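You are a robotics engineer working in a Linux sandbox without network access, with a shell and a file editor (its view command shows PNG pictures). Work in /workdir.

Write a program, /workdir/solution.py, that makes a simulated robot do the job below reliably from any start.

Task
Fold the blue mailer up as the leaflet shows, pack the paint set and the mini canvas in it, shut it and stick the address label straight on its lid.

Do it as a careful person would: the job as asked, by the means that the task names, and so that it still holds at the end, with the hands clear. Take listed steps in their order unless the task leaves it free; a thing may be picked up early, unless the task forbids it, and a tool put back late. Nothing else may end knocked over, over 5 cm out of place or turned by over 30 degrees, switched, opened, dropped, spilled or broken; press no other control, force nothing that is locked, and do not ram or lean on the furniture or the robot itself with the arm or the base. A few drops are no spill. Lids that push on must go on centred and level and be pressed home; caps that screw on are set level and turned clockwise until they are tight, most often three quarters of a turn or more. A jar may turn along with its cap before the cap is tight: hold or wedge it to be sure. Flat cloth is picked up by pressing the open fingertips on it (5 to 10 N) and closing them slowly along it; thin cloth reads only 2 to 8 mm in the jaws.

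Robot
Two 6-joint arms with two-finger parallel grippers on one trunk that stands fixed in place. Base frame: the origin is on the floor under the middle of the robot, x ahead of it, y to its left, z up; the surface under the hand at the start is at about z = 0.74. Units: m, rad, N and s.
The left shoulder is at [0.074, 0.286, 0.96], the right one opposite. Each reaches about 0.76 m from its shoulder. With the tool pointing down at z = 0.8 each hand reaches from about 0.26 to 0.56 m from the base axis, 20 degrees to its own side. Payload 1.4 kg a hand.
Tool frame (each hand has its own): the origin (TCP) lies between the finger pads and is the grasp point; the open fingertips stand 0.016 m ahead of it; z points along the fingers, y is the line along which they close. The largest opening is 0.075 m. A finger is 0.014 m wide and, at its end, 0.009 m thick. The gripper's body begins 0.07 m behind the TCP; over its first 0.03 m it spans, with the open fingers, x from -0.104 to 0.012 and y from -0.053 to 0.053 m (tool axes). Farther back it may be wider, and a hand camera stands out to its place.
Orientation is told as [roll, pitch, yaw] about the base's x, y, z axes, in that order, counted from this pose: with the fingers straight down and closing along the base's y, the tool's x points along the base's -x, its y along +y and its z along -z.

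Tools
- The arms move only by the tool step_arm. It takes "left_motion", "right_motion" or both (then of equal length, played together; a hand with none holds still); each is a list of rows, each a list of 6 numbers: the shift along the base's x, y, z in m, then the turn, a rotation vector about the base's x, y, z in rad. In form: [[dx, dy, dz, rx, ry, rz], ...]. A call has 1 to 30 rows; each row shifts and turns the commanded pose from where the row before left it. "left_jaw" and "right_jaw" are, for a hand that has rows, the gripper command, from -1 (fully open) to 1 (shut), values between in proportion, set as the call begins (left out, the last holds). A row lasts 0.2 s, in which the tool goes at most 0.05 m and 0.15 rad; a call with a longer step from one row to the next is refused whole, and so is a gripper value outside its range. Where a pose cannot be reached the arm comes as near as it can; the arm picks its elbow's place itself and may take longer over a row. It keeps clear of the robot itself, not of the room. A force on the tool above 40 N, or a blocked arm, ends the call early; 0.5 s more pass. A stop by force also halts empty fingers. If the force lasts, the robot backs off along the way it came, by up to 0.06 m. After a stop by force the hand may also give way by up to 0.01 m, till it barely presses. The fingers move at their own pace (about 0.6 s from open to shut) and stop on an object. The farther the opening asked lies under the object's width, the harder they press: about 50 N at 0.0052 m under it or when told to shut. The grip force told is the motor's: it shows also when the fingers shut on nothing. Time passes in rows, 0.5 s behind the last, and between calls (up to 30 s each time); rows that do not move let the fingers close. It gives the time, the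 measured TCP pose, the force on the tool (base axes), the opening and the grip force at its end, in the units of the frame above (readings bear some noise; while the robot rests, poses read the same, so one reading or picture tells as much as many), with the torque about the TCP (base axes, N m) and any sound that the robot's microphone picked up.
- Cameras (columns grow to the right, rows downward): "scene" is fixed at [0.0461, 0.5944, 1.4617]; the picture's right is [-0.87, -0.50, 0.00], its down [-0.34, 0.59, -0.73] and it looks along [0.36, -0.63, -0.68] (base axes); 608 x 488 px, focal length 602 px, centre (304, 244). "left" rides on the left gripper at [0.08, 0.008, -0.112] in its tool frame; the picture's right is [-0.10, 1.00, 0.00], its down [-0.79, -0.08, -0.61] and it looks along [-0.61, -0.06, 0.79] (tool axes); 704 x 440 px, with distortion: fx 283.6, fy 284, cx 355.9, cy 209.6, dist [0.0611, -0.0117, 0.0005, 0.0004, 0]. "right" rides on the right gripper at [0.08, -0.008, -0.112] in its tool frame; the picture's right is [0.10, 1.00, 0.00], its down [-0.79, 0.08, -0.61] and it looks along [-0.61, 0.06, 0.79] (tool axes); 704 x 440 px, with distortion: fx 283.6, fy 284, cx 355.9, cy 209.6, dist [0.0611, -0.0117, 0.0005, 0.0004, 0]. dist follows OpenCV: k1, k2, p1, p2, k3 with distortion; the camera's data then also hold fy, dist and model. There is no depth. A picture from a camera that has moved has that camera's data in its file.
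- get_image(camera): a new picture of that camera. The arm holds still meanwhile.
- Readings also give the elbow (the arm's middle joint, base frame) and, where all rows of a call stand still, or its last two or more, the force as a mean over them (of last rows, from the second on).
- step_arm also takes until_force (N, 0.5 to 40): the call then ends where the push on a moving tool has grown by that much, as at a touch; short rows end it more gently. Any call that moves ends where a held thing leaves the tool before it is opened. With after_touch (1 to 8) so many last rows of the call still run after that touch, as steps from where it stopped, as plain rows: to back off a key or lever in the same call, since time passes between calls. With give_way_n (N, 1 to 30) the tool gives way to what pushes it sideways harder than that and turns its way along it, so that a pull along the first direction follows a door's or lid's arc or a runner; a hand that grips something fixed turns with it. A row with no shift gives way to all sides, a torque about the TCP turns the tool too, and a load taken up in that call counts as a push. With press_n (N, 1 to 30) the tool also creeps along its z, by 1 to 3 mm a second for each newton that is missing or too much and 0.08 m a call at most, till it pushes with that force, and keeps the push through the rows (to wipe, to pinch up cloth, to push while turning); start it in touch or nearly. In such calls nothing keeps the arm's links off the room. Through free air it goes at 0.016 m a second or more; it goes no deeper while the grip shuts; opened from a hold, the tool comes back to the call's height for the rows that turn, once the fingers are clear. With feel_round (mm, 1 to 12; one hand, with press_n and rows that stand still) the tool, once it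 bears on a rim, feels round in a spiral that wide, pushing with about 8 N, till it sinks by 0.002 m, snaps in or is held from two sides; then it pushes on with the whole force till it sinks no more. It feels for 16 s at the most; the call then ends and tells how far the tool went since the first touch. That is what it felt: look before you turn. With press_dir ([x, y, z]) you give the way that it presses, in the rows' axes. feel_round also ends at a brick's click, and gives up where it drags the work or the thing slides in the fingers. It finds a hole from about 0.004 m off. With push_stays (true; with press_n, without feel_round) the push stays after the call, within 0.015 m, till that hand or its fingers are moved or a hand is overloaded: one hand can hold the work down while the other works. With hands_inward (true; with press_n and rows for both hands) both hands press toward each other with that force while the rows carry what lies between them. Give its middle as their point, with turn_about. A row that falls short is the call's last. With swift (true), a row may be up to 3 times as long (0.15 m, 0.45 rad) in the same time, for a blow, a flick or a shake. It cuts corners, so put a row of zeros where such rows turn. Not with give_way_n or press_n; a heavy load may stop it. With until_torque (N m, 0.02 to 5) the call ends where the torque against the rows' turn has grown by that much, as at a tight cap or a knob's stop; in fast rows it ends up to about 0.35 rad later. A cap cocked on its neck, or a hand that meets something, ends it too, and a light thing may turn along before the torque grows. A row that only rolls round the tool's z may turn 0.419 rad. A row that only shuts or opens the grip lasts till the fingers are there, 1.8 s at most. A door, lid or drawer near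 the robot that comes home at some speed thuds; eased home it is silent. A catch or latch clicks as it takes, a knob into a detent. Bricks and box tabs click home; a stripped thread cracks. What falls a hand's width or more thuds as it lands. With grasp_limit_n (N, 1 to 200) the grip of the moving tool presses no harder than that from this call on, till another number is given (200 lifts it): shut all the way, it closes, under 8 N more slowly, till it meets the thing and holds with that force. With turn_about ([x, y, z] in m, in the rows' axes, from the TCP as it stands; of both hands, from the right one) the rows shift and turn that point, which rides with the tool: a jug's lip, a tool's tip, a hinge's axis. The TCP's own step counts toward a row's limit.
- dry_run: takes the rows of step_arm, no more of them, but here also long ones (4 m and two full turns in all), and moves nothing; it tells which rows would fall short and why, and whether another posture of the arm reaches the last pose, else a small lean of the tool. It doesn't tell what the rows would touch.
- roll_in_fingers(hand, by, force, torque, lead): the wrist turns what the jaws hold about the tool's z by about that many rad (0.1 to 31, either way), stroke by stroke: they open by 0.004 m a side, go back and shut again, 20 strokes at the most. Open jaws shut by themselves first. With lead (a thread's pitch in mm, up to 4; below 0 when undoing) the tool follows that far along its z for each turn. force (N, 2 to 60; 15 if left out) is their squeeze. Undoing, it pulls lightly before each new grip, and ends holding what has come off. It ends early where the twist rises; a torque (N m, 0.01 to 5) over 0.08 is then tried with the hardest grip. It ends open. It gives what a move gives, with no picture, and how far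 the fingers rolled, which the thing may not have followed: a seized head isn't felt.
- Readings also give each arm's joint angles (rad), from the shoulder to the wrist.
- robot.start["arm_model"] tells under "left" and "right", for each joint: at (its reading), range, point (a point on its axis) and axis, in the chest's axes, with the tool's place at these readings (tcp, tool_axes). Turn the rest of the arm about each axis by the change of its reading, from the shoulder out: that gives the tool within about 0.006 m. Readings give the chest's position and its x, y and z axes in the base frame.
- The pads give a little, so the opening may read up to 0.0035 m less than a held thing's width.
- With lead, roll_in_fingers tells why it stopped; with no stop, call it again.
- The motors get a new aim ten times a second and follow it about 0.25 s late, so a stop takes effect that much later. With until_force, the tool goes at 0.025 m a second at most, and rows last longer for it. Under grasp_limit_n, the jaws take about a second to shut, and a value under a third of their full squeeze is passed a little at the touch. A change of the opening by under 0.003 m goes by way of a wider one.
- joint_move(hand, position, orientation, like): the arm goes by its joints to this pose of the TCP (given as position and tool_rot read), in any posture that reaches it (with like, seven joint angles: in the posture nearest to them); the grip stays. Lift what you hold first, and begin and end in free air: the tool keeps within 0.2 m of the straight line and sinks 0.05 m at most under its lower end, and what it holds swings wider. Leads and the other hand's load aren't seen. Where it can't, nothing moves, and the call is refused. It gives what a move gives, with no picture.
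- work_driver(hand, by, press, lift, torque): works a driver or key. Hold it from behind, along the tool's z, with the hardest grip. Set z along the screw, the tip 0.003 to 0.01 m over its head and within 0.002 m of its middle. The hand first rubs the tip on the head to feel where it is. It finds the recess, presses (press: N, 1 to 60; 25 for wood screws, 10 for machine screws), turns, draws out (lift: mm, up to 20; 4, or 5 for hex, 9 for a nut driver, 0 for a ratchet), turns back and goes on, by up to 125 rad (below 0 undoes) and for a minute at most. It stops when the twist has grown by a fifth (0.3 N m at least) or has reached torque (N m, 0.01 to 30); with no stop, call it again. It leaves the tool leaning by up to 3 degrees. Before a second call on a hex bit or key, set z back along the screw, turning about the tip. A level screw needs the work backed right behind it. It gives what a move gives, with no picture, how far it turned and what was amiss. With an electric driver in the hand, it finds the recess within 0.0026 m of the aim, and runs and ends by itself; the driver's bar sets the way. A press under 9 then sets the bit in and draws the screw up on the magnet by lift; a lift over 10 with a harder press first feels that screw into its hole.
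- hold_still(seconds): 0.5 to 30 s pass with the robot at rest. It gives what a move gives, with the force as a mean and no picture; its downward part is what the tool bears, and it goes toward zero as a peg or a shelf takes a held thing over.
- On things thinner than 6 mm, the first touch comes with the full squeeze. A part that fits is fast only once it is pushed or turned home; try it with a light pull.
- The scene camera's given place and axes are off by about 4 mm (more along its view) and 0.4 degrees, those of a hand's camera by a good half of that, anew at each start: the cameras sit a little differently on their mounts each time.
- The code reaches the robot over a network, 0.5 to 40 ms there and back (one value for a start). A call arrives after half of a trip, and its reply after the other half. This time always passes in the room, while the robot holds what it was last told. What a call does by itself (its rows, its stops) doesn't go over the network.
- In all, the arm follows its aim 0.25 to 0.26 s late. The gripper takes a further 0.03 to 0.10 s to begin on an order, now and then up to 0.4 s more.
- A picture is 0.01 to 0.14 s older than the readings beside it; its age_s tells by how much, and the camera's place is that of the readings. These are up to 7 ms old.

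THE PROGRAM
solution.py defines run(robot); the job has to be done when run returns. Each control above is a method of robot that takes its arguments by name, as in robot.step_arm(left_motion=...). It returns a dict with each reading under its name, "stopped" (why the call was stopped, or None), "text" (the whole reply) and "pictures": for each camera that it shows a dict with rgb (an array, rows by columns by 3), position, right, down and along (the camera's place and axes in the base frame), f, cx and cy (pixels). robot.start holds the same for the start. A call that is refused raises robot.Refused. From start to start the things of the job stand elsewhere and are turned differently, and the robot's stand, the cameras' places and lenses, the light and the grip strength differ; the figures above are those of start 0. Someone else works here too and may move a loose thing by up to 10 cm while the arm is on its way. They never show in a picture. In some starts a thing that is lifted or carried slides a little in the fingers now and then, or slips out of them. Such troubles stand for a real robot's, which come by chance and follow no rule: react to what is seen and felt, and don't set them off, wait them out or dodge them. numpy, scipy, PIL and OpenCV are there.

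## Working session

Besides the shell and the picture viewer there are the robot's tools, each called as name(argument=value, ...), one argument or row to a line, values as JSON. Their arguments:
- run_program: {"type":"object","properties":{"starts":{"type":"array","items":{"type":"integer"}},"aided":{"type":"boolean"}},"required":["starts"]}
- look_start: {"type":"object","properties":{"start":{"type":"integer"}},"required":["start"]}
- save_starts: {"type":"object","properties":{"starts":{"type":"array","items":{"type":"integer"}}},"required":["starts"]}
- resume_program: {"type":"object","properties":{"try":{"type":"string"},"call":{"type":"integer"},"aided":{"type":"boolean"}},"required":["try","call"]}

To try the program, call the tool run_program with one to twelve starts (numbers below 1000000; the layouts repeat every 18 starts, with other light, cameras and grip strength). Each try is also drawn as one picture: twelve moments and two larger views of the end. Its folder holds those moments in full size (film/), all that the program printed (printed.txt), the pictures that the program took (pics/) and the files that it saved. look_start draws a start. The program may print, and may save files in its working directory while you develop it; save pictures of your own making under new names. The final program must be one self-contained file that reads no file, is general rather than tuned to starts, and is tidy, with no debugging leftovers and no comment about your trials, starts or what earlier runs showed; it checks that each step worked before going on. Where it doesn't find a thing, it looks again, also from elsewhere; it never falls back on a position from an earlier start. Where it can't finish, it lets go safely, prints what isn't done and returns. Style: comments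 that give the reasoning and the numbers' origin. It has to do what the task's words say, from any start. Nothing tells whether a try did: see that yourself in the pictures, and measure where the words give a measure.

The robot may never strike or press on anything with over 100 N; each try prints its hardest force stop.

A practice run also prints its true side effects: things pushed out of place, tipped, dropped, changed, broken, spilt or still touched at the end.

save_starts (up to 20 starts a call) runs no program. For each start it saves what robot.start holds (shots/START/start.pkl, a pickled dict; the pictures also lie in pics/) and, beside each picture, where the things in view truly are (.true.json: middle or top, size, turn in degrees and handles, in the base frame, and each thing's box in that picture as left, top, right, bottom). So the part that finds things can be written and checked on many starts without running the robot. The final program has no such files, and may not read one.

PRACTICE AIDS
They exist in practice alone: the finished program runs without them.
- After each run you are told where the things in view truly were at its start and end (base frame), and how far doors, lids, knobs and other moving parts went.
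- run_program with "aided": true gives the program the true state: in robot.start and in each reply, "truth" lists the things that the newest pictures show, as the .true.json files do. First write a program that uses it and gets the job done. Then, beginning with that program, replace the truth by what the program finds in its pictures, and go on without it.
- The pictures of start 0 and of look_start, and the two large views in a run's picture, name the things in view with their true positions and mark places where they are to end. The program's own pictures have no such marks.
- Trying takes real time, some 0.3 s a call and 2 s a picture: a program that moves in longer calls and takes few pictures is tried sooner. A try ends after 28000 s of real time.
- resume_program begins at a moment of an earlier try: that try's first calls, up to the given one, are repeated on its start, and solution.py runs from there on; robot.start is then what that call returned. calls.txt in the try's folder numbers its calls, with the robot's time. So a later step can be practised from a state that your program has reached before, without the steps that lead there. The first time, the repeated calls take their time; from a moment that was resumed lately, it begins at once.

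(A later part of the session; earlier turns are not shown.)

```bash
cd /workdir && cat src/bench.py x.py e53.py src/dev.py
```

```text
class Bench:
    """The robot with what it knows of the table and the mailer."""

    def __init__(self, rig):
        self.rig, self.arms = rig, list(rig.arms.values())
        self.room, self.mailer = Room.unseen(), Mailer(np.eye(4))
        self.things = *self.goods, self.label = loose_things()

    def survey(self):
        blank, views = calibrate(self)
        self.mailer, self.rig.scene = Mailer(blank), views[0].T
        for thing in self.things:
            if thing.find(views) < 0.35:
                raise Trouble(f"the {thing.name} isn't to be seen")
        self.room = Room.mapped(views, blank, [thing.box() for thing in self.things])
        self.note_things()

    def note_things(self, without=None):
        self.room.set_things([thing.box() for thing in self.things if thing is not without and not thing.packed])

    def other(self, arm):
        return self.rig.right if arm is self.rig.left else self.rig.left

    def clear(self, arm, poses, shape):
        """The clearance of each pose from the room, the robot and the mailer."""
        balls = arm.kin.shape(np.array(poses), shape)
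        other = self.other(arm)
        beside = other.kin.shape(other.aim, hand_shape(other.opening))
        return np.min([self.room.gap(balls), self.mailer.gap(balls), [gap_between(b, beside) for b in balls]], 0)

    def travel(self, arm, target, width=None):
        """To a pose through free air: by the joints, lifted and drawn back as far as it takes."""
        kin, shape = arm.kin, np.vstack([hand_shape(max(arm.opening, width or 0)), arm.load])
        command, end = arm.solve(target)
        if kin.margin(end) < 0:
            raise Trouble(f"the {arm.hand} hand can't reach {np.round(target[:3, 3], 3)}")
        start = kin.posture(arm.command)
        start = arm.q if np.isnan(start).any() else start
        share = np.linspace(0, 1, 21)
        joints = start + share[:, None] * (end - start)
        direct = [kin.forward(q)[0] for q in joints]
        corrections = np.array([between(arm.aim @ inv(direct[0]), target @ inv(command), s) for s in share])
        bulge = np.minimum(1, 5 * np.minimum(share, 1 - share))
        best = (-np.inf, None)
        for up, back, out in DETOURS:
            bent = kin.posture(np.array([shifted(T, b * np.array([-back, arm.side * out, up]))
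                                         for b, T in zip(bulge, direct)]))
            if np.isnan(bent).any():
                continue
            bent = np.clip(bent, np.minimum(joints, kin.range[:, 0] + 0.06), np.maximum(joints, kin.range[:, 1] - 0.06))
            path = np.array([kin.forward(q)[0] for q in bent])
            gaps = self.clear(arm, corrections @ path, shape)
            spare = (gaps - np.minimum(0.02, np.interp(share, [0, 0.2, 0.8, 1], [gaps[0], 0.02, 0.02, gaps[-1]]))).min()
            if spare > best[0] + 0.002 and bent[1:-1, 2].min() > 0.5:
                best = (spare, path)
            if best[0] > -0.002:
                break
        if best[0] < -0.018:
            raise Trouble(f"the {arm.hand} hand finds no free way")
        rows = [arm.correction(kin.posture(T)) @ T for T in thinned(best[1], 0.25)[:-1]]
        self.rig.play({arm: rows + [target]}, None if width is None else {arm: width})
        self.rig.settle(arm)

    def park(self, *arms):
        for arm in arms or self.arms:
            if np.linalg.norm(arm.aim - parked(arm)) > 0.01:
                self.travel(arm, parked(arm))

    def slide(self, arm, way, stations):
        """Takes hold of the mailer and slides it through some stations."""
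        rig, start, width = self.rig, stations[0], way.how[1]
        above, grasp = way.poses
        self.park(self.other(arm))
        self.travel(arm, start @ above, width)
        rig.move({arm: start @ grasp}, speed=0.1)
        if way.presses:
            rig.move({arm: arm.loaded(start @ grasp, -8 * EZ)}, speed=0.05)
            rig.play({arm: [arm.loaded(T, -8 * EZ) for T in thinned([S @ grasp for S in stations], 0.08)]})
            self.mailer = self.mailer.moved(arm.now() @ inv(grasp))
        else:
            rig.grip({arm: 0}, grasp_limit_n=30)
            if 0.001 < arm.opening < 0.013:
                rig.play({arm: thinned([shifted(S @ grasp, 0.006 * EZ) for S in stations] + [stations[-1] @ grasp], 0.12)})
                self.mailer = self.mailer.moved(stations[-1])
            rig.grip({arm: width})
        rig.move({arm: self.mailer.T @ above}, speed=0.15)

    def arrange(self, steps):
        """Slides the mailer, if need be, to where one of some steps can be done; gives that step and its plan."""
        for attempt in range(8):
            choices = [Choice(step, self) for step in steps]
            here, step = max(((c.best(0), c.step) for c in choices), key=lambda o: o[0][0])
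            if here[0] > (GOOD if attempt == 0 else 0.009):
                return step, here[1:]
            routes = Routes(self)
            reached = np.flatnonzero(np.isfinite(routes.cost))
            # A sample of the stations will do; it is densest near by.
            odds = np.random.default_rng(attempt).random(len(reached)) * (routes.cost[reached] + 20)
            reached = reached[np.argsort(np.where(reached == routes.first, 0, odds))[:2500]]
            for choice in choices:
                choice.weigh(routes.stations[reached])
            # A station counts by the steps that it serves well, less the trouble of getting there.
            worth = lambda value: np.where(value > TIGHT, np.minimum(value / (1.5 * GOOD), 1) ** 2, 0)
            total = lambda worths: worths.max(0) + 0.25 * worths.sum(0)
            hope = total(np.array([worth(c.value) for c in choices])) - routes.cost[reached] / 300
            best = (-np.inf, None, None)
            for k in np.argsort(-hope)[:400]:
                if hope[k] < best[0] + 0.03:
                    break
                values = np.array([c.best(k)[0] for c in choices])
                score = total(worth(values)) - routes.cost[reached[k]] / 300
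                if values.max() > TIGHT and score > best[0]:
                    best = (score, reached[k], values)
            if best[1] is None:
                if self.make_room(0.25):
                    continue
                raise Trouble("there is no room to " + steps[0].name)
            if best[1] == routes.first:
                return step, here[1:]
            debug('station', routes.stations[best[1]][:2, 3], round(math.degrees(yaw_of(routes.stations[best[1]]))), best[2] * 1000, routes.cost[best[1]])
            (arm, way), stations, _ = routes.first_stroke(best[1])
            try:
                self.slide(arm, way, stations)
            except Trouble as trouble:
                debug('!!', trouble)
                self.withdraw(arm)
            self.look(arm)
        raise Trouble("the mailer can't be brought into place to " + steps[0].name)

    def do(self, steps):
        """Does some steps in the order that their places suggest, each until the mailer shows that it has worked."""
        tries = dict.fromkeys(steps, 0)
        while steps := [step for step in steps if not step.done(self.mailer, tries[step])]:
            step = max(steps, key=tries.get)
            if tries[step] >= 5:
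                raise Trouble("it didn't work to " + step.name)
            step, (arm, way, holder, hold) = self.arrange(steps)
            debug('--', step.name, arm.hand, way.how, hold and hold.how)
            tries[step] += 1
            step.failures += ((arm, way.how, self.mailer.T),)
            try:
                if holder is None:
                    self.park(self.other(arm))
                step.run(self, arm, way, holder, hold)
            except Trouble as trouble:
                debug('!!', trouble)
                self.withdraw(arm, self.other(arm))
                self.look(arm)

    def grasps_on(self, thing):
        """For each arm and tilt of the hand with which a thing can be picked up: the clearance and the grasp."""
        self.note_things(without=thing)
        found = {}
        # The jaws square a thing up that lies a little askew between them.
        for arm, tilt, flip, skew in itertools.product(self.arms, (0, -12, 12, -24, 24, -36, 36), (1, -1), (0, -0.25, 0.25)):
            G = thing.T @ pose(axes=rot(skew * EZ)) @ thing.grasp(flip, tilt)
            way = Way([shifted(G, 0.075 * EZ), G], hand_shape(2 * thing.half[1] + 0.02), None)
            gap = min(way.clearance(arm, np.eye(4)[None], self.room, True)[0],
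                      self.mailer.gap(placed(way.poses, upper(way.shape, 0.006))).min() + 0.004)
            gap = min(gap, 0.01) if skew else gap
            if gap > found.get((arm, tilt), (TIGHT,))[0]:
                found[arm, tilt] = (gap, G)
        self.note_things()
        return found

    def carry(self, thing, arm, flip, tilt, goal, lift):
        """Picks a thing up and sets it down at goal, coming down from lift above it."""
        rig, width = self.rig, 2 * thing.half[1]
        _, G = self.grasps_on(thing).get((arm, tilt), (0, None))
        if G is None:
            raise Trouble(f"the {thing.name} can't be got at")
        self.travel(arm, shifted(G, 0.075 * EZ), min(0.075, width + 0.024))
        before = thing.T
        self.find_again(thing, arm)
        change = inv(before) @ thing.T
        change = change @ pose(axes=rot(np.pi * (change[0, 0] < 0) * EZ))
        if np.linalg.norm(change[:3, 3]) > 0.015 or abs(yaw_of(change)) > 0.15:
            raise Trouble(f"the {thing.name} has been moved")
        G = before @ change @ inv(before) @ G
        rig.move({arm: [shifted(G, 0.04 * EZ), G]}, speed=0.1)
        rig.play({arm: [arm.aim] * 5}, {arm: 0}, grasp_limit_n=30)
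        held = lambda: abs(arm.opening - width + 0.001) < 0.004
        try:
            if held():
                rig.move({arm: shifted(G, 0.075 * EZ)}, speed=0.12)
            if held():
                arm.load = placed(inv(G) @ thing.T, np.pad(np.vstack([thing.outline, thing.outline / 2]), ((0, 0), (0, 2))))
                self.note_things(without=thing)
                G = goal @ thing.grasp(flip, tilt)
                self.travel(arm, shifted(G, lift * EZ))
            if held():
                rig.move({arm: [shifted(G, 0.015 * EZ)]}, speed=0.1)
                rig.move({arm: G}, speed=0.04)
            if not held():
                raise Trouble(f"the {thing.name} isn't in the hand")
            rig.grip({arm: width + 0.008})
            rig.move({arm: shifted(G, lift * EZ)}, speed=0.12)
            thing.T = goal
        finally:
            arm.load = arm.load[:0]
            self.find_again(thing, arm)

    def move_aside(self, thing):
        """Carries a thing that is in the way to the edge of where the hands reach."""
        thing.moved_aside = True
        for _ in range(3):
            grasps = self.grasps_on(thing)
            self.note_things(without=thing)
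            places = np.array([on_table(x, y, yaw) for x, y, yaw in itertools.product(
                np.arange(0.22, 0.56, 0.02), np.arange(-0.6, 0.6, 0.02), np.radians(np.arange(0, 180, 30)))])
            rim = np.pad(np.vstack([thing.outline * 1.3, thing.outline * [0, 1.8]]), ((0, 0), (0, 2)))
            spots = placed(places, rim)
            free = np.minimum(self.room.gap(spots, "card"), self.mailer.gap(spots) - 0.03)
            places = places[self.room.bears(spots) & (free > 0.02)]
            # The mailer is worked on midway between the shoulders.
            far = np.minimum(np.abs(places[:, 1, 3] + 0.05), 0.42) - 0.1 * np.linalg.norm(places[:, :2, 3] - thing.T[:2, 3], axis=1)
            best = (-np.inf,)
            for ((arm, tilt), (gap, _)), flip in itertools.product(grasps.items(), (1, -1)):
                G = thing.grasp(flip, tilt)
                gaps = Way([shifted(G, 0.075 * EZ), G], OPEN_HAND, None).clearance(arm, places, self.room, True)
                worth = np.where(gaps > GOOD, far + 5 * min(gap, GOOD) + np.minimum(gaps, 0.03) - 5e-4 * abs(tilt), -np.inf)
                if len(worth) and worth.max() > best[0]:
                    best = (worth.max(), arm, flip, tilt, places[worth.argmax()])
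            self.note_things()
            if len(best) == 1:
                return
            debug('aside', thing.name, thing.T[:2, 3], best[1].hand, best[2:4], best[4][:2, 3])
            try:
                self.park(self.other(best[1]))
                return self.carry(thing, *best[1:], 0.075)
            except Trouble as trouble:
                debug('!!', trouble)
                self.withdraw(best[1])

    def make_room(self, within):
        """Moves the thing aside that is nearest to the mailer, if any is within some distance."""
        gaps = {thing: self.mailer.gap(placed(thing.T, np.pad(along_outline(thing.outline, 0.01), ((0, 0), (0, 1)))))
                for thing in self.goods if not thing.moved_aside and not thing.packed}
        near = [thing for thing in sorted(gaps, key=gaps.get) if gaps[thing] < within]
        for thing in near[:1]:
            self.move_aside(thing)
        return bool(near)

    def withdraw(self, *arms):
        """Lets go and draws the hands back out the way their fingers point, as far as they can."""
        for arm in arms:
            with contextlib.suppress(Trouble):
                if arm.aim[2, 3] < TABLE + 0.2:
                    self.rig.move({arm: arm.now()}, speed=0.1)
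        for arm in sorted(arms, key=lambda arm: arm.opening > 0.001):
            if arm.aim[2, 3] < TABLE + 0.2:
                with contextlib.suppress(Trouble):
                    if 0.001 < arm.opening < 0.03:
                        self.rig.grip({arm: 0.03})
                        self.rig.move({arm: arm.now()}, speed=0.1)
                options = [shifted(arm.aim, length * unit(up * EZ - arm.aim[:3, 2]))
                           for length in (0.11, 0.08, 0.05, 0.02) for up in (0, 0.4, 1, 10)]
                with contextlib.suppress(Trouble, StopIteration):
                    self.rig.move({arm: next(T for T in options if arm.room(T) > 0.002)}, speed=0.1)

    def press(self, arm, hold, force):
        """Holds the mailer down with shut fingertips."""
        above, T = self.mailer.T @ hold.poses
        other = self.other(arm)
        if min(gap_between(arm.kin.shape(P, SHUT_HAND), other.kin.shape(other.aim, OPEN_HAND)) for P in (above, T)) < 0.04:
            self.park(other)
        self.travel(arm, above, 0)
        self.rig.move({arm: shifted(T, -0.012 * T[:3, 2])}, speed=0.15)
        self.rig.move({arm: [shifted(T, -0.003 * EZ), arm.loaded(T, -force * EZ)]}, speed=0.06)
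        arm.retreat = [T, above]

    def let_go(self, arm):
        self.rig.move({arm: arm.retreat}, speed=0.15)


# Ways round: how far up, back to the robot and out to the arm's own side; the shortest first.
DETOURS = sorted(itertools.product((0, 0.03, 0.06, 0.1, 0.15), (0, 0.04, 0.08, -0.04), (0, 0.06, 0.12)),
                 key=np.linalg.norm)


def thinned(poses, speed):
    """Rows at a steady speed along closely spaced poses."""
    length = np.cumsum([0] + [rows_between(A, B, speed) + 1e-6 for A, B in zip(poses, poses[1:])])
    places = np.interp(np.linspace(0, length[-1], math.ceil(length[-1]) + 1)[1:], length, np.arange(len(poses)))
    return [between(poses[min(int(s), len(poses) - 2)], poses[min(int(s), len(poses) - 2) + 1],
                    s - min(int(s), len(poses) - 2)) for s in places]

def short(n):
    w=n[12:].split(); s={'left':-1,'right':1}.get(w[0])
    k=' '.join(w[1:] if s else w); k={'front wall':'front','back wall':'back','tuck flap':'tuck','lid wing':'wing','outer wall':'outer','wall top':'top','inner wall':'inner'}.get(k,k)
    return (k,s) if s else k
def debug(*a): print(*[round(v,3) if isinstance(v,float) else v for v in a])
def peek(b,arm=None,both=False):
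    r=b.rig.robot; n0=r.n; r.cams=[]
    for c in ([arm.hand] if arm else [])+['scene']:
        cam=b.rig.look(c); r.cams.append((r.n,c,cam.T,np.packbits(cam.hidden)))
        if arm and r.truth['blue mailer']['n']==r.n and not both: break
    for v in r.truth.values():
        if v['n']>n0: v['n']=r.n
    return r.truth['blue mailer']
def sounds(b):
    r=b.rig.robot; k=getattr(r,'heard',0) if 'heard' in r.__dict__ else 0; r.heard=len(r.log)
    return ' '.join(l for _,_,x in r.log[k:] for l in x.get('text','').splitlines() if 'sound' in l.lower() or 'click' in l.lower())
def debug_look(b,arm,*a):
    m=peek(b,arm); M=b.mailer.T
    debug('  ',*a,(tip_of(inv(M)@arm.now())*1000).round(1),(arm.force@M[:3,:3]).round(0),round(arm.opening*1000,1),round(arm.squeeze),b.rig.robot.angles(),m['centre'][:2],m['yaw'],m['tilt'] or '',b.rig.reply.get('stopped') or '',sounds(b))
LOOKS=[]
def true_look(b,arm=None):
    m=peek(b,arm,True); r=b.rig.robot; yaw=np.radians(m['yaw']); B=b.mailer.T; before=b.mailer
    if np.cos(yaw)*B[0,0]+np.sin(yaw)*B[1,0]<0: yaw+=np.pi
    b.mailer=Mailer(b.G@on_table(*m['centre'][:2],yaw),b.mailer.angles|{short(n):t['now'] for n,t in r.truth.items() if 'now' in t and t['n']==r.n})
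    import sys
    LOOKS.append(dict(cams=r.cams,before=(before.T,before.angles),after=(b.mailer.T,b.mailer.angles),tilt=m['tilt'],by=sys._getframe(1).f_code.co_qualname,seen=[short(n) for n,t in r.truth.items() if 'now' in t and t['n']==r.n],G=b.G))
    debug('   look',r.angles(),m['centre'][:2],m['yaw'],m['tilt'] or '','' if m['n']==r.n else 'OLD',sounds(b))
Bench.look=true_look
def look_round(b):
    r=b.rig.robot; n0=r.n
    for a in b.arms:
        b.park(b.other(a))
        for T in (pose([0.27,a.side*0.12,0.97],DOWN),pose([0.27,a.side*0.08,0.96],attitude(a,30,15))):
            b.travel(a,T); b.rig.look(a.hand)
    b.park(); b.rig.look('scene')
    for v in r.truth.values():
        if v['n']>n0: v['n']=r.n
    b.mailer=b.mailer.folded({short(n):t['now'] for n,t in r.truth.items() if 'now' in t and t['n']==r.n})
    print('unseen',set(PANELS)-{short(n) for n,t in r.truth.items() if 'now' in t and t['n']==r.n})
def fresh(robot):
    b=Bench(Rig(robot)); b.survey(); LOOKS.append(dict(scene=b.rig.scene,things=[t.T for t in b.things])); m=robot.truth['blue mailer']; blank=b.mailer.T
    B=on_table(*m['centre'][:2],np.radians(m['yaw'])); B=B if B[:3,0]@blank[:3,0]>0 else B@pose(axes=rot(np.pi*EZ)); b.G=blank@inv(B)
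    return b
def begin(robot,around=False):
    rig,ex=restore(robot); b=Bench(rig); b.mailer=Mailer(ex['B'],ex.get('angles')); b.G=ex['G']; b.room=Room(ex['heights'].astype(float),ex['table'])
    for t,T in zip(b.things,ex['things']): t.T=T
    for t,p in zip(b.things,ex.get('packed',[0]*3)): t.packed=p
    b.note_things()
    for a in b.arms: a.read(robot.start)
    b.look()
    if around: look_round(b); print({k:round(v) for k,v in b.mailer.angles.items()})
    return b
def keep(b,name):
    mark(b.rig,name,B=b.mailer.T,G=b.G,angles=b.mailer.angles,heights=b.room.heights.astype(np.float16),table=b.room.table,things=[t.T for t in b.things],packed=[t.packed for t in b.things]); print('  t',round(b.rig.reply['t']),'cpu',round(time.process_time()))
def creases():
    return [Crease('front',59.2,(-30,30),162,90,12),Crease('tuck',52.3,(-25,25))]+[Crease(('top',s),64.7,(-22,22)) for s in (1,-1)]+[Crease(('wing',s),51,(163.7,),159) for s in (1,-1)]
def true_find(b,thing,arm):
    peek(b,arm); r=b.rig.robot; t=[v for n,v in r.truth.items() if thing.name in n and 'centre' in v][0]
    T=b.G@on_table(*t['centre'][:2],np.radians(t['yaw'])); p=apply(inv(b.mailer.T),T[:3,3])
    if t['size'][0]<t['size'][1]: T=T@pose(axes=rot(np.pi/2*EZ))
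    thing.packed=bool(abs(p[0])<0.06 and abs(p[1])<0.04); thing.T=T; b.note_things()
    debug('   find',thing.name,t['centre'],t['yaw'],t['tilt'],t['n']==r.n,'packed'*thing.packed,p*1000)
Bench.find_again=true_find
def watch(b,arm,point,prefer,dist=0.13):
    opts=[]
    for az,el,roll in itertools.product(range(0,360,20),(15,30,45,60),range(0,360,45)):
        z=rot(math.radians(az)*EZ)@rot(math.radians(el)*EY)@EX
        T=tool(point-dist*z,z,rot(math.radians(roll)*z)@cross(EZ,z)); opts.append((-(z@unit(prefer))-0.1*T[2,0],len(opts),T))
    for _,_,T in sorted(opts):
        if arm.room(T)>0.012 and arm.kin.shape(T,OPEN_HAND)[:,2].min()>0.78 and b.clear(arm,[T],OPEN_HAND)[0]>0.03:
            try: b.travel(arm,T,0.075); return True
            except Trouble as e: print(e)
def label_note(b,arm,*a):
    r=b.rig.robot
    for c in ('left','right'): b.rig.look(c)
    t=r.truth.get('address label'); debug('  ',*a,tip_of(arm.now())*1000,arm.force.round(),round(arm.opening*1000,1),{k:v for k,v in t.items() if k not in('name','box')},[(n,v['centre'],v['yaw']) for n,v in r.truth.items() if 'feeder' in n or 'printer' in n],sounds(b),b.rig.reply.get('stopped'))
def start_no():
    import os; return int(os.getcwd().split('start')[-1])
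def label_note(b,arm,*a):
    r=b.rig.robot
    for c in ('left','right'): b.rig.look(c)
    t=r.truth.get('address label'); M=b.mailer.T; p=apply(inv(M)@b.G,t['centre'])*1000
    debug('  ',*a,tip_of(inv(M)@arm.now())*1000,arm.force.round(),round(arm.opening*1000,1),p.round(),round((t['yaw']-np.degrees(yaw_of(inv(b.G)@M)))%180,1),t['tilt'],t['foot_top_z'],r.n-t['n'],r.angles(),sounds(b))
def once(b,step):
    step,plan=b.arrange([step]); print('--',step.name,plan[0].hand,plan[1].how,plan[3] and plan[3].how,{str(k):round(b.mailer.angles[k]) for k in ('front','back',('wing',1),('wing',-1),'tuck','lid')})
    try: step.run(b,*plan)
    except Trouble as e: print('!!',e); b.withdraw(plan[0],b.other(plan[0])); b.look(plan[0])
def finish(b):
    b.do([BendTuck()]); keep(b,'g')
    try: b.do([Pack(b,b.goods[0],0)]); b.do([Pack(b,b.goods[1],0.018)])
    except Trouble as e: print('!!',e)
    keep(b,'h')
    for _ in range(2):
        if b.mailer.slope('lid')<170: once(b,Shut())
    keep(b,'i')
    if b.mailer.slope('lid')<170: return
    b.mailer=b.mailer.folded({'lid':90,'tuck':90}); b.do([StickLabel(b,0),StickLabel(b,180)]); b.do([SmoothLabel()]); b.park(); keep(b,'j')
def main(robot):
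    b=fresh(robot); keep(b,'a')
    while b.make_room(0.03): pass
    b.do(creases()); keep(b,'b')
    b.do([Ear('front',s) for s in (1,-1)])
    b.do([BackWall()]); keep(b,'c')
    b.do([Ear('back',s) for s in (1,-1)]); keep(b,'d')
    b.do([RollOver(s) for s in (1,-1)]); keep(b,'f')
    finish(b)


import pickle,base64,builtins,traceback
np.set_printoptions(precision=2,suppress=True,linewidth=200)
_out=open('out.txt','w')
def print(*a): builtins.print(*a,file=_out,flush=True)
class Rec:
    """development only: records all replies"""
    def __init__(s, robot):
        s.r=robot; s.start=robot.start; s.Refused=robot.Refused; s.log=[('start',{},robot.start)]; s.n=N0; s.truth={}; s.marks={}; s.last={}
        s.see(robot.start)
    def see(s,r):
        for t in r.get('truth',[]): s.truth[t['name']]=dict(t,n=s.n)
    def __getattr__(s,name):
        f=getattr(s.r,name)
        def g(**k):
            s.n+=1; r=f(**k); s.see(r)
            rr=dict(r,n=s.n)
            if 'pictures' in rr:
                rr['pictures']={c:dict(p,rgb=cv2.imencode('.png',np.asarray(p['rgb']))[1]) for c,p in rr['pictures'].items()}
            s.log.append((name,k,rr)); return r
        return g
    def angles(s):
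        return ' '.join(f"{''.join(w[0] for w in n[12:].split())}={t['now']:.0f}" for n,t in sorted(s.truth.items()) if 'now' in t and t['n']==s.n and abs(t['now']-s.last.get(n,0))>1.5 and not s.last.update({n:t['now']}))
    def save(s): pickle.dump(s.log,open('log.pkl','wb')); pickle.dump(LOOKS,open('looks.pkl','wb'))
def mark(rig,name,**extra):
    r=rig.robot; d={h:{k:v for k,v in a.__dict__.items() if k!='kin'} for h,a in rig.arms.items()}
    r.marks[name]=dict(n=r.n,arms=d,kin={h:a.kin.__dict__ for h,a in rig.arms.items()},extra=extra,scene=rig.scene)
    r.marks[name]=pickle.loads(pickle.dumps(r.marks[name]))
    pickle.dump(r.marks,open('marks.pkl','wb')); print('== mark',name,r.n)
def restore(robot):
    rig=Rig.__new__(Rig); rig.robot=robot; rig.arms={}; rig.reply=robot.start; rig.clicks=0; rig.scene=STATE['scene']
    for h in HANDS:
        a=Arm.__new__(Arm); a.__dict__.update(STATE['arms'][h]); a.kin=Kinematics.__new__(Kinematics); k=a.kin; k.__dict__.update(STATE['kin'][h]); rig.arms[h]=a
        k.zero,_,o=k.layout(k.tool); k.sense=np.sign([k.axes[0,2],1,1,1,k.axes[4]@o,k.axes[5]@k.tool[:3,2]])
        a.load=np.zeros((0,4)); a.usual_weight=a.weight(a.kin.posture(pose([0.38,0.1*a.side,0.78],DOWN)))[1]
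    rig.left,rig.right=rig.arms['left'],rig.arms['right']
    rig.take(robot.start)
    for a in rig.arms.values():
        if np.linalg.norm(a.reading[:3,3]-a.command[:3,3])>0.004: print('anchor',a.hand,(a.reading[:3,3]-a.command[:3,3])*1000); rig.anchor(a)
    return rig,STATE['extra']
def run(robot):
    rec=Rec(robot)
    try: main(rec)
    except Exception: print(traceback.format_exc()); builtins.print('EXC')
    finally: rec.save()
```

```bash
cd /workdir && cat src/arm.py src/hand.py src/see.py
```

```text
class Trouble(Exception):
    """A step that didn't work."""


class Arm:
    """One arm: its readings, its command, and the calibration that turns readings into true poses."""
    # Calibration: joint offsets, sag per N m of weight, shift and tilt of the shoulder, camera mount.
    SPREAD = np.r_[np.radians([2, 2, 2, 3, 2, 2]), np.radians([0.001, 0.06, 0.1, 0.25, 0.25, 0.5]),
                   0.015, 0.008, 0.008, np.radians([0.3, 0.7]), [0.002] * 3, np.radians([0.25] * 3)]
    USUAL = np.r_[np.zeros(6), np.radians([0, 0.02, 0.03, 0.45, 0.4, 0.5]), np.zeros(11)]
    STIFFNESS = np.array([150, 250, 120, 20, 10, 12.0])   # N m a radian, from pressing on the table

    def __init__(self, start, hand):
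        self.hand = hand
        self.side = 1 if hand == "left" else -1
        self.kin = Kinematics(start, hand)
        self.fix = self.USUAL.copy()
        self.command = read_pose(start, hand)
        self.read(start)
        self.mount = inv(self.reading) @ Camera(start["pictures"][hand]).T
        self.aim = self.now()
        self.load = np.zeros((0, 4))   # balls round what the hand carries, in tool axes
        self.usual_weight = self.weight(self.kin.posture(pose([0.38, 0.1 * self.side, 0.78], DOWN)))[1]

    def read(self, reply):
        self.reading = read_pose(reply, self.hand)
        self.q = np.array(reply[self.hand + "_joint angles"])[Kinematics.JOINTS]
        self.opening = reply[self.hand + "_opening"]
        self.squeeze = reply[self.hand + "_gripper_force"]
        self.force = np.array(reply.get(self.hand + "_mean force", reply[self.hand + "_ft_force"]))

    def weight(self, q):
        """The tool's pose by the readings and the torque of the arm's own weight at each joint."""
        T, p, a = self.kin.forward(q)
        # Rough masses: their scale is absorbed by the fitted sag.
        masses = np.array([0, 1.4, 1.0, 0.45, 0.4, 0.7])
        centres = np.array([p[0], (p[1] + p[2]) / 2, (p[2] + p[3]) / 2, p[4], p[5], apply(T, [-0.04, 0, -0.09])])
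        beyond = np.cumsum(masses[::-1])[::-1]
        moment = np.cumsum((masses[:, None] * centres)[::-1], 0)[::-1] - beyond[:, None] * p
        return T, 9.81 * (moment[:, 0] * a[:, 1] - moment[:, 1] * a[:, 0])

    def correction(self, q, fix=None, weight=None):
        """The true tool pose is this times the pose that is read at q."""
        fix = self.fix if fix is None else fix
        T, torque = self.weight(q) if weight is None else weight
        bent = self.kin.forward(q + fix[:6] + fix[6:12] * torque)[0]
        shoulder = self.kin.points[0]
        tilt = rot([fix[15], fix[16], 0])
        return pose(shoulder - tilt @ shoulder + fix[12:15], tilt) @ bent @ inv(T)

    def lens(self, fix=None):
        fix = self.fix if fix is None else fix
        return self.mount @ pose(fix[17:20], rot(fix[20:23]))

    def now(self):
        return self.correction(self.q) @ self.reading

    def solve(self, target):
        """The command and the joint angles that give a true pose."""
        q = self.kin.posture(target)
        q = self.q if np.isnan(q).any() else q
        for _ in range(3):
            command = inv(self.correction(q)) @ target
            found = self.kin.posture(command)
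            q = q if np.isnan(found).any() else found
        return command, found

    def loaded(self, T, force, at=None, torque=0):
        """Where to aim so that the hand stands at T while it pushes at a point (its tips) and twists so hard."""
        q = self.solve(T)[1]
        if np.isnan(q).any():
            return T
        free, J = self.kin.jacobian(q)
        wrench = np.r_[force, cross((tip_of(T) if at is None else at) - T[:3, 3], force) + torque]
        bent = self.kin.forward(q + J.T @ wrench / self.STIFFNESS)[0]
        return pose(T[:3, 3] + bent[:3, 3] - free[:3, 3], bent[:3, :3] @ free[:3, :3].T @ T[:3, :3])

    def reach(self, T):
        """How far true poses are from the joints' ends, at 0.1 m for a radian; the sag is taken as in a usual pose."""
        offset = self.fix[:6] + self.fix[6:12] * self.usual_weight
        return 0.1 * self.kin.margin(self.kin.posture(pose(-self.fix[12:15]) @ T) - offset)

    def room(self, T, hand=SHUT_HAND):
        return np.minimum(self.reach(T), trunk_gap(self.kin.shape(T, hand)))


class Rig:
    """Both arms, moved along lists of true poses."""

    def __init__(self, robot):
        self.robot = robot
        self.arms = {h: Arm(robot.start, h) for h in HANDS}
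        self.left, self.right = self.arms["left"], self.arms["right"]
        self.reply, self.clicks = robot.start, 0
        self.scene = Camera(robot.start["pictures"]["scene"]).T

    def take(self, reply):
        self.reply = reply
        self.clicks += "click" in reply["text"]
        for arm in self.arms.values():
            arm.read(reply)
        return reply

    def play(self, paths, jaws=None, again=0, **options):
        """Each path is a list of true poses, one a row.

        The jolt of jaws that close under load can pass for an overload; the rows are taken up again so many times.
        """
        count = max(len(p) for p in paths.values())
        paths = {arm: list(path) + [path[-1]] * (count - len(path)) for arm, path in paths.items()}
        commands = {arm: [] for arm in paths}
        for arm, path in paths.items():
            for target in path:
                command, found = arm.solve(target)
                if arm.kin.margin(found) < -0.04:
                    raise Trouble(f"the {arm.hand} hand can't reach {np.round(target[:3, 3], 3)}")
                commands[arm].append(command)
        first = 0
        while first < count:
            last = min(first + 24, count)
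            ahead = {arm: commands[arm][first:last] for arm in paths}
            # After a stop the first step may be a long one.
            lead = math.ceil(max(rows_between(arm.command, ahead[arm][0], 1) for arm in paths) / 1.05)
            arguments = {arm.hand + "_jaw": jaw(w) for arm, w in (jaws or {}).items()}
            for arm in paths:
                poses = [between(arm.command, ahead[arm][0], k / lead) for k in range(lead)] or [arm.command]
                poses += ahead[arm]
                arguments[arm.hand + "_motion"] = [
                    np.r_[B[:3, 3] - A[:3, 3], rotvec(B[:3, :3] @ A[:3, :3].T)].tolist() for A, B in zip(poses, poses[1:])]
            try:
                reply = self.take(self.robot.step_arm(**arguments, **options))
            except self.robot.Refused as refusal:
                raise Trouble(str(refusal)) from None
            for arm in paths:
                arm.command, arm.aim = commands[arm][last - 1], paths[arm][last - 1]
            stop = reply["stopped"]
            if stop:
                # A stop drops the commands of both hands to somewhere near their poses.
                for arm in self.arms.values():
                    self.anchor(arm)
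                if "left the tool" not in stop:
                    debug('  stop', again, stop[:75])
                    again -= 1
                    if again < 0 or max(np.linalg.norm(arm.force) for arm in paths) > 15:
                        raise Trouble(stop)
                last = first + max(0, int(re.search(r"row (\d+)", stop)[1]) - max(lead, 1))
            elif "out of reach" in reply["text"]:
                for arm in paths:
                    self.anchor(arm)
                raise Trouble(next(line for line in reply["text"].splitlines() if "out of reach" in line))
            first = last

    def move(self, goals, speed=0.2, jaws=None, **options):
        """Straight through each hand's list of poses; both hands keep in step."""
        goals = {a: g if isinstance(g, list) else [g] for a, g in goals.items()}
        paths = {arm: [] for arm in goals}
        last = {arm: arm.aim for arm in goals}
        for k in range(max(len(g) for g in goals.values())):
            ends = {arm: g[min(k, len(g) - 1)] for arm, g in goals.items()}
            count = max(1, math.ceil(max(rows_between(last[arm], ends[arm], speed) for arm in goals)))
            for arm in goals:
                paths[arm] += [between(last[arm], ends[arm], (i + 1) / count) for i in range(count)]
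            last = ends
        self.play(paths, jaws, **options)

    def grip(self, widths, **options):
        self.play({arm: [arm.aim] * 3 for arm in widths}, widths, **options)

    def wait(self, seconds):
        parts = math.ceil(seconds / 30)
        for _ in range(parts):
            if self.take(self.robot.hold_still(seconds=seconds / parts))["stopped"]:
                for arm in self.arms.values():
                    self.anchor(arm)

    def anchor(self, arm):
        """Makes the command known again by sending the arm to where it is."""
        arm.command, arm.aim = arm.reading, arm.now()
        angles = Rotation.from_matrix(arm.command[:3, :3] @ DOWN).as_euler("xyz")
        with contextlib.suppress(self.robot.Refused):
            self.take(self.robot.joint_move(hand=arm.hand, position=arm.command[:3, 3].tolist(),
                                            orientation=angles.tolist(), like=np.insert(arm.q, 2, 0).tolist()))

    def settle(self, arm):
        """In free air the hand follows its command; if it hasn't, the robot has cut the command short unannounced."""
        if np.linalg.norm(arm.reading[:3, 3] - arm.command[:3, 3]) > 0.008:
            debug('settle', (arm.reading - arm.command)[:3, 3] * 1000)
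            aim = arm.aim
            self.anchor(arm)
            self.move({arm: aim}, speed=0.1)

    def look(self, name):
        """A picture with the calibrated pose of its camera."""
        camera = Camera(self.robot.get_image(camera=name)["pictures"][name])
        if name in self.arms:
            arm = self.arms[name]
            camera.arm, camera.q, camera.reading = arm, arm.q, arm.reading
            camera.T = arm.now() @ arm.lens()
        else:
            camera.T = self.scene
        for arm in self.arms.values():
            parts = [placed(arm.now(), part) for part in hand_parts(arm.opening)]
            for part in parts[:3] if arm is camera.arm else parts + [arm.kin.shape(arm.now(), SHUT_HAND)[-6:]]:
                camera.hide(part)
        return camera


def jaw(width):
    return float(np.clip(1 - 2 * width / 0.075, -1, 1))


def rows_between(A, B, speed):
    """Rows from A to B; a row lasts 0.2 s and may hold 0.05 m and 0.15 rad."""
    shift = np.linalg.norm(B[:3, 3] - A[:3, 3])
    turn = np.linalg.norm(rotvec(B[:3, :3] @ A[:3, :3].T))
    return max(shift / min(0.2 * speed, 0.045), turn / min(0.135, 2 * speed))


TIP = 0.0135   # from the TCP to where the fingertips touch


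def tool(tip, along, across):
    """The tool pose that has its fingertips at tip, points along one direction and closes across another."""
    z = unit(along)
    y = unit(across - z * (np.asarray(across, float) @ z))
    return pose(np.asarray(tip, float) - TIP * z, np.c_[np.cross(y, z), y, z])


def tip_of(T):
    return apply(T, [0, 0, TIP])


def with_tip(tip, axes):
    return pose(np.asarray(tip, float) - TIP * axes[:, 2], axes)


def hand_parts(opening):
    """Balls (x, y, z, radius) that cover each finger, the gripper's body, the wrist and the camera; tool axes."""
    # A finger is a triangle, flat on the tool's +x side and sloping away on the other: x, z and its thickness.
    edge = [(0.005, TIP - 0.002, 0.004), (-0.004, TIP - 0.002, 0.004), (-0.053, -0.039, 0.016),
            (-0.083, -0.048, 0.02), (-0.083, -0.06, 0.02), (0.005, -0.06, 0.02)]
    rim = np.vstack([np.linspace(a, b, n, endpoint=False)
                     for a, b, n in zip(edge, edge[1:] + edge[:1], (1, 7, 2, 1, 4, 7))])
    rim = np.vstack([rim, [(-0.01, -0.012, 0.009), (-0.012, -0.034, 0.014), (-0.028, -0.034, 0.014)]])
    fingers = [[(x, side * (opening / 2 + 0.002 + out * thick), z, 0.002) for x, z, thick in rim for out in (0, 1)]
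               for side in (-1, 1)]
    body = [(*p, 0.007) for p in itertools.product(np.linspace(-0.086, 0, 5), np.linspace(-0.045, 0.045, 6),
                                                   (-0.068, -0.09))]
    wrist = [(-0.046, 0, z, 0.03) for z in (-0.115, -0.14, -0.165)]
    stalk = [(x, 0, -0.128, 0.007) for x in np.arange(-0.01, 0.08, 0.015)]
    return [np.array(part) for part in fingers + [body, wrist, stalk + [(0.088, 0, -0.121, 0.017)]]]


def hand_shape(opening):
    return np.vstack(hand_parts(opening))


SHUT_HAND = hand_shape(0.0)
AJAR_HAND = hand_shape(0.03)
OPEN_HAND = hand_shape(0.075)


def outermost(hand, count):
    """Some of the balls, far apart: enough to keep a hand off large things."""
    picked = [len(hand) - 1]
    while len(picked) < count:
        picked.append(cdist(hand[:, :3], hand[picked, :3]).min(1).argmax())
    return picked


OUTERMOST = outermost(OPEN_HAND, 40)


def upper(hand, beyond):
    """The hand without its fingertips."""
    return hand[hand[:, 2] < TIP - beyond]


def placed(T, balls):
    """Balls carried to one pose or to many."""
    centres = balls[:, :3] @ np.swapaxes(T[..., :3, :3], -1, -2) + T[..., None, :3, 3]
    return np.concatenate([centres, np.broadcast_to(balls[:, 3:], centres.shape[:-1] + (1,))], -1)


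def box_distance(points, T, half):
    """Distance of each point from a box; below 0 inside."""
    d = np.abs(apply(inv(T), points)) - half
    return np.linalg.norm(np.maximum(d, 0), axis=-1) + np.minimum(d.max(-1), 0)


def gap_between(a, b):
    return (cdist(a[:, :3], b[:, :3]) - a[:, 3:] - b[:, 3]).min()


def trunk_distance(points):
    """From the shelf that the arms stand on and from their shoulders, less the margin that the robot keeps."""
    shelf = box_distance(points, pose([0.0, 0.0, 0.826]), np.array([0.166, 0.43, 0.034]))
    x, y, z = np.moveaxis(points, -1, 0)
    return np.minimum(shelf, np.sqrt((x - 0.06) ** 2 + (np.abs(y) - 0.3) ** 2 + (z - np.clip(z, 0.86, 1.0)) ** 2) - 0.07)


def trunk_gap(balls):
    return (trunk_distance(balls[..., :3]) - balls[..., 3]).min(-1)


# The four long edges of the shut fingers, up to 0.04 m from their tips.
FINGER_EDGES = np.array([(x, side * (0.0072 + 0.19 * d), TIP - d) for d in np.arange(0, 0.04, 0.001)
                         for x in (0.0055, -0.007 - 0.9 * max(0, d - 0.002)) for side in (-1, 1)])


class Camera:
    """A picture with its lens, and the pose (columns: right, down, along) it was taken from."""

    def __init__(self, picture):
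        self.rgb = np.asarray(picture["rgb"])
        self.f = np.array([picture["f"], picture.get("fy", picture["f"])])
        # The given centre counts from the picture's corner, numpy from the first pixel's middle.
        self.centre = np.array([picture["cx"], picture["cy"]]) - 0.5
        self.dist = np.array(picture.get("dist", np.zeros(5)), float)
        axes = np.array([picture["right"], picture["down"], picture["along"]], float).T
        self.T = pose(picture["position"], Rotation.from_matrix(axes).as_matrix())
        self.given, self.arm = self.T, None
        self.hidden, self.colours = np.zeros(self.rgb.shape[:2], np.uint8), {}

    @property
    def chroma(self):
        return self.rgb[..., 2].astype(np.float32) - self.rgb[..., 0]

    @property
    def blue(self):
        return self.chroma / (self.rgb[..., 2].astype(np.float32) + self.rgb[..., 0] + 20)

    def shows(self, colour):
        """1 where the picture has a colour, else 0. The limits lie between what the things show in any light."""
        if not self.colours:
            blue, light = self.blue, self.rgb.max(-1)
            # Colour casts and glare differ, so the other colours are told from the table as it looks in this picture.
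            table = np.median(np.r_[blue[(blue < -0.06) & (light > 85)][::7], -0.12])
            warm = blue < 0.5 * table
            grey, orange = ~warm & (blue < 0.2), (blue < 1.4 * table - 0.04) & (light > 85)
            masks = {"card": blue > 0.22, "wood": warm & ~orange & (light > 85), "orange": orange,
                     "white": grey & (light > 135), "dark": grey & (light < 125)}
            self.colours = {name: np.packbits(mask & (self.hidden == 0)) for name, mask in masks.items()}
        return np.unpackbits(self.colours[colour], count=self.hidden.size).reshape(self.hidden.shape).astype(np.float32)

    def hide(self, balls):
        """Marks what lies behind the hull of some balls."""
        depth = (balls[:, :3] - self.T[:3, 3]) @ self.T[:3, 2]
        balls = balls[depth > 0.02]
        # The balls cut the corners of the fingers' roots, which are nearest to the hand's camera.
        margin = np.interp(depth[depth > 0.02], [0.08, 0.14], [0.008, 0.002])[:, None, None]
        if len(balls):
            ring = np.array([(math.cos(a), math.sin(a), 0) for a in np.arange(8) * np.pi / 4]) @ self.T[:3, :3].T
            pixels = self.project(balls[:, None, :3] + (balls[:, None, 3:] + margin) * ring).reshape(-1, 2)
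            cv2.fillConvexPoly(self.hidden, cv2.convexHull(pixels.astype(np.int32)), 1)

    def project(self, points, T=None):
        T = self.T if T is None else T
        p = (np.asarray(points, float) - T[:3, 3]) @ T[:3, :3]
        z = np.maximum(p[..., 2], 1e-3)
        x, y = p[..., 0] / z, p[..., 1] / z
        k1, k2, p1, p2, k3 = self.dist
        r2 = np.minimum(x * x + y * y, 3.0)   # the polynomial holds inside the picture only
        g = 1 + r2 * (k1 + r2 * (k2 + r2 * k3))
        out = np.stack([x * g + 2 * p1 * x * y + p2 * (r2 + 2 * x * x),
                        y * g + p1 * (r2 + 2 * y * y) + 2 * p2 * x * y], -1)
        return out * self.f + self.centre

    def rays(self, pixels):
        K = np.array([[self.f[0], 0, self.centre[0]], [0, self.f[1], self.centre[1]], [0, 0, 1]])
        p = cv2.undistortPoints(np.asarray(pixels, float).reshape(-1, 1, 2), K, self.dist).reshape(-1, 2)
        return np.c_[p, np.ones(len(p))] @ self.T[:3, :3].T

    def on_plane(self, pixels, z):
        d = self.rays(pixels)
        return self.T[:3, 3] + d * ((z - self.T[2, 3]) / d[:, 2])[:, None]

    def inside(self, pixels, border=2):
        h, w = self.rgb.shape[:2]
        return ((pixels[..., 0] > border) & (pixels[..., 0] < w - 1 - border)
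                & (pixels[..., 1] > border) & (pixels[..., 1] < h - 1 - border))


def sample(image, pixels):
    p = np.asarray(pixels, np.float32)
    flat = p.reshape(-1, p.shape[-2], 2) if p.ndim > 2 else p[None]
    out = cv2.remap(image, flat[..., 0], flat[..., 1], cv2.INTER_LINEAR, borderMode=cv2.BORDER_REPLICATE)
    return out.reshape(p.shape[:-1] + image.shape[2:])
```

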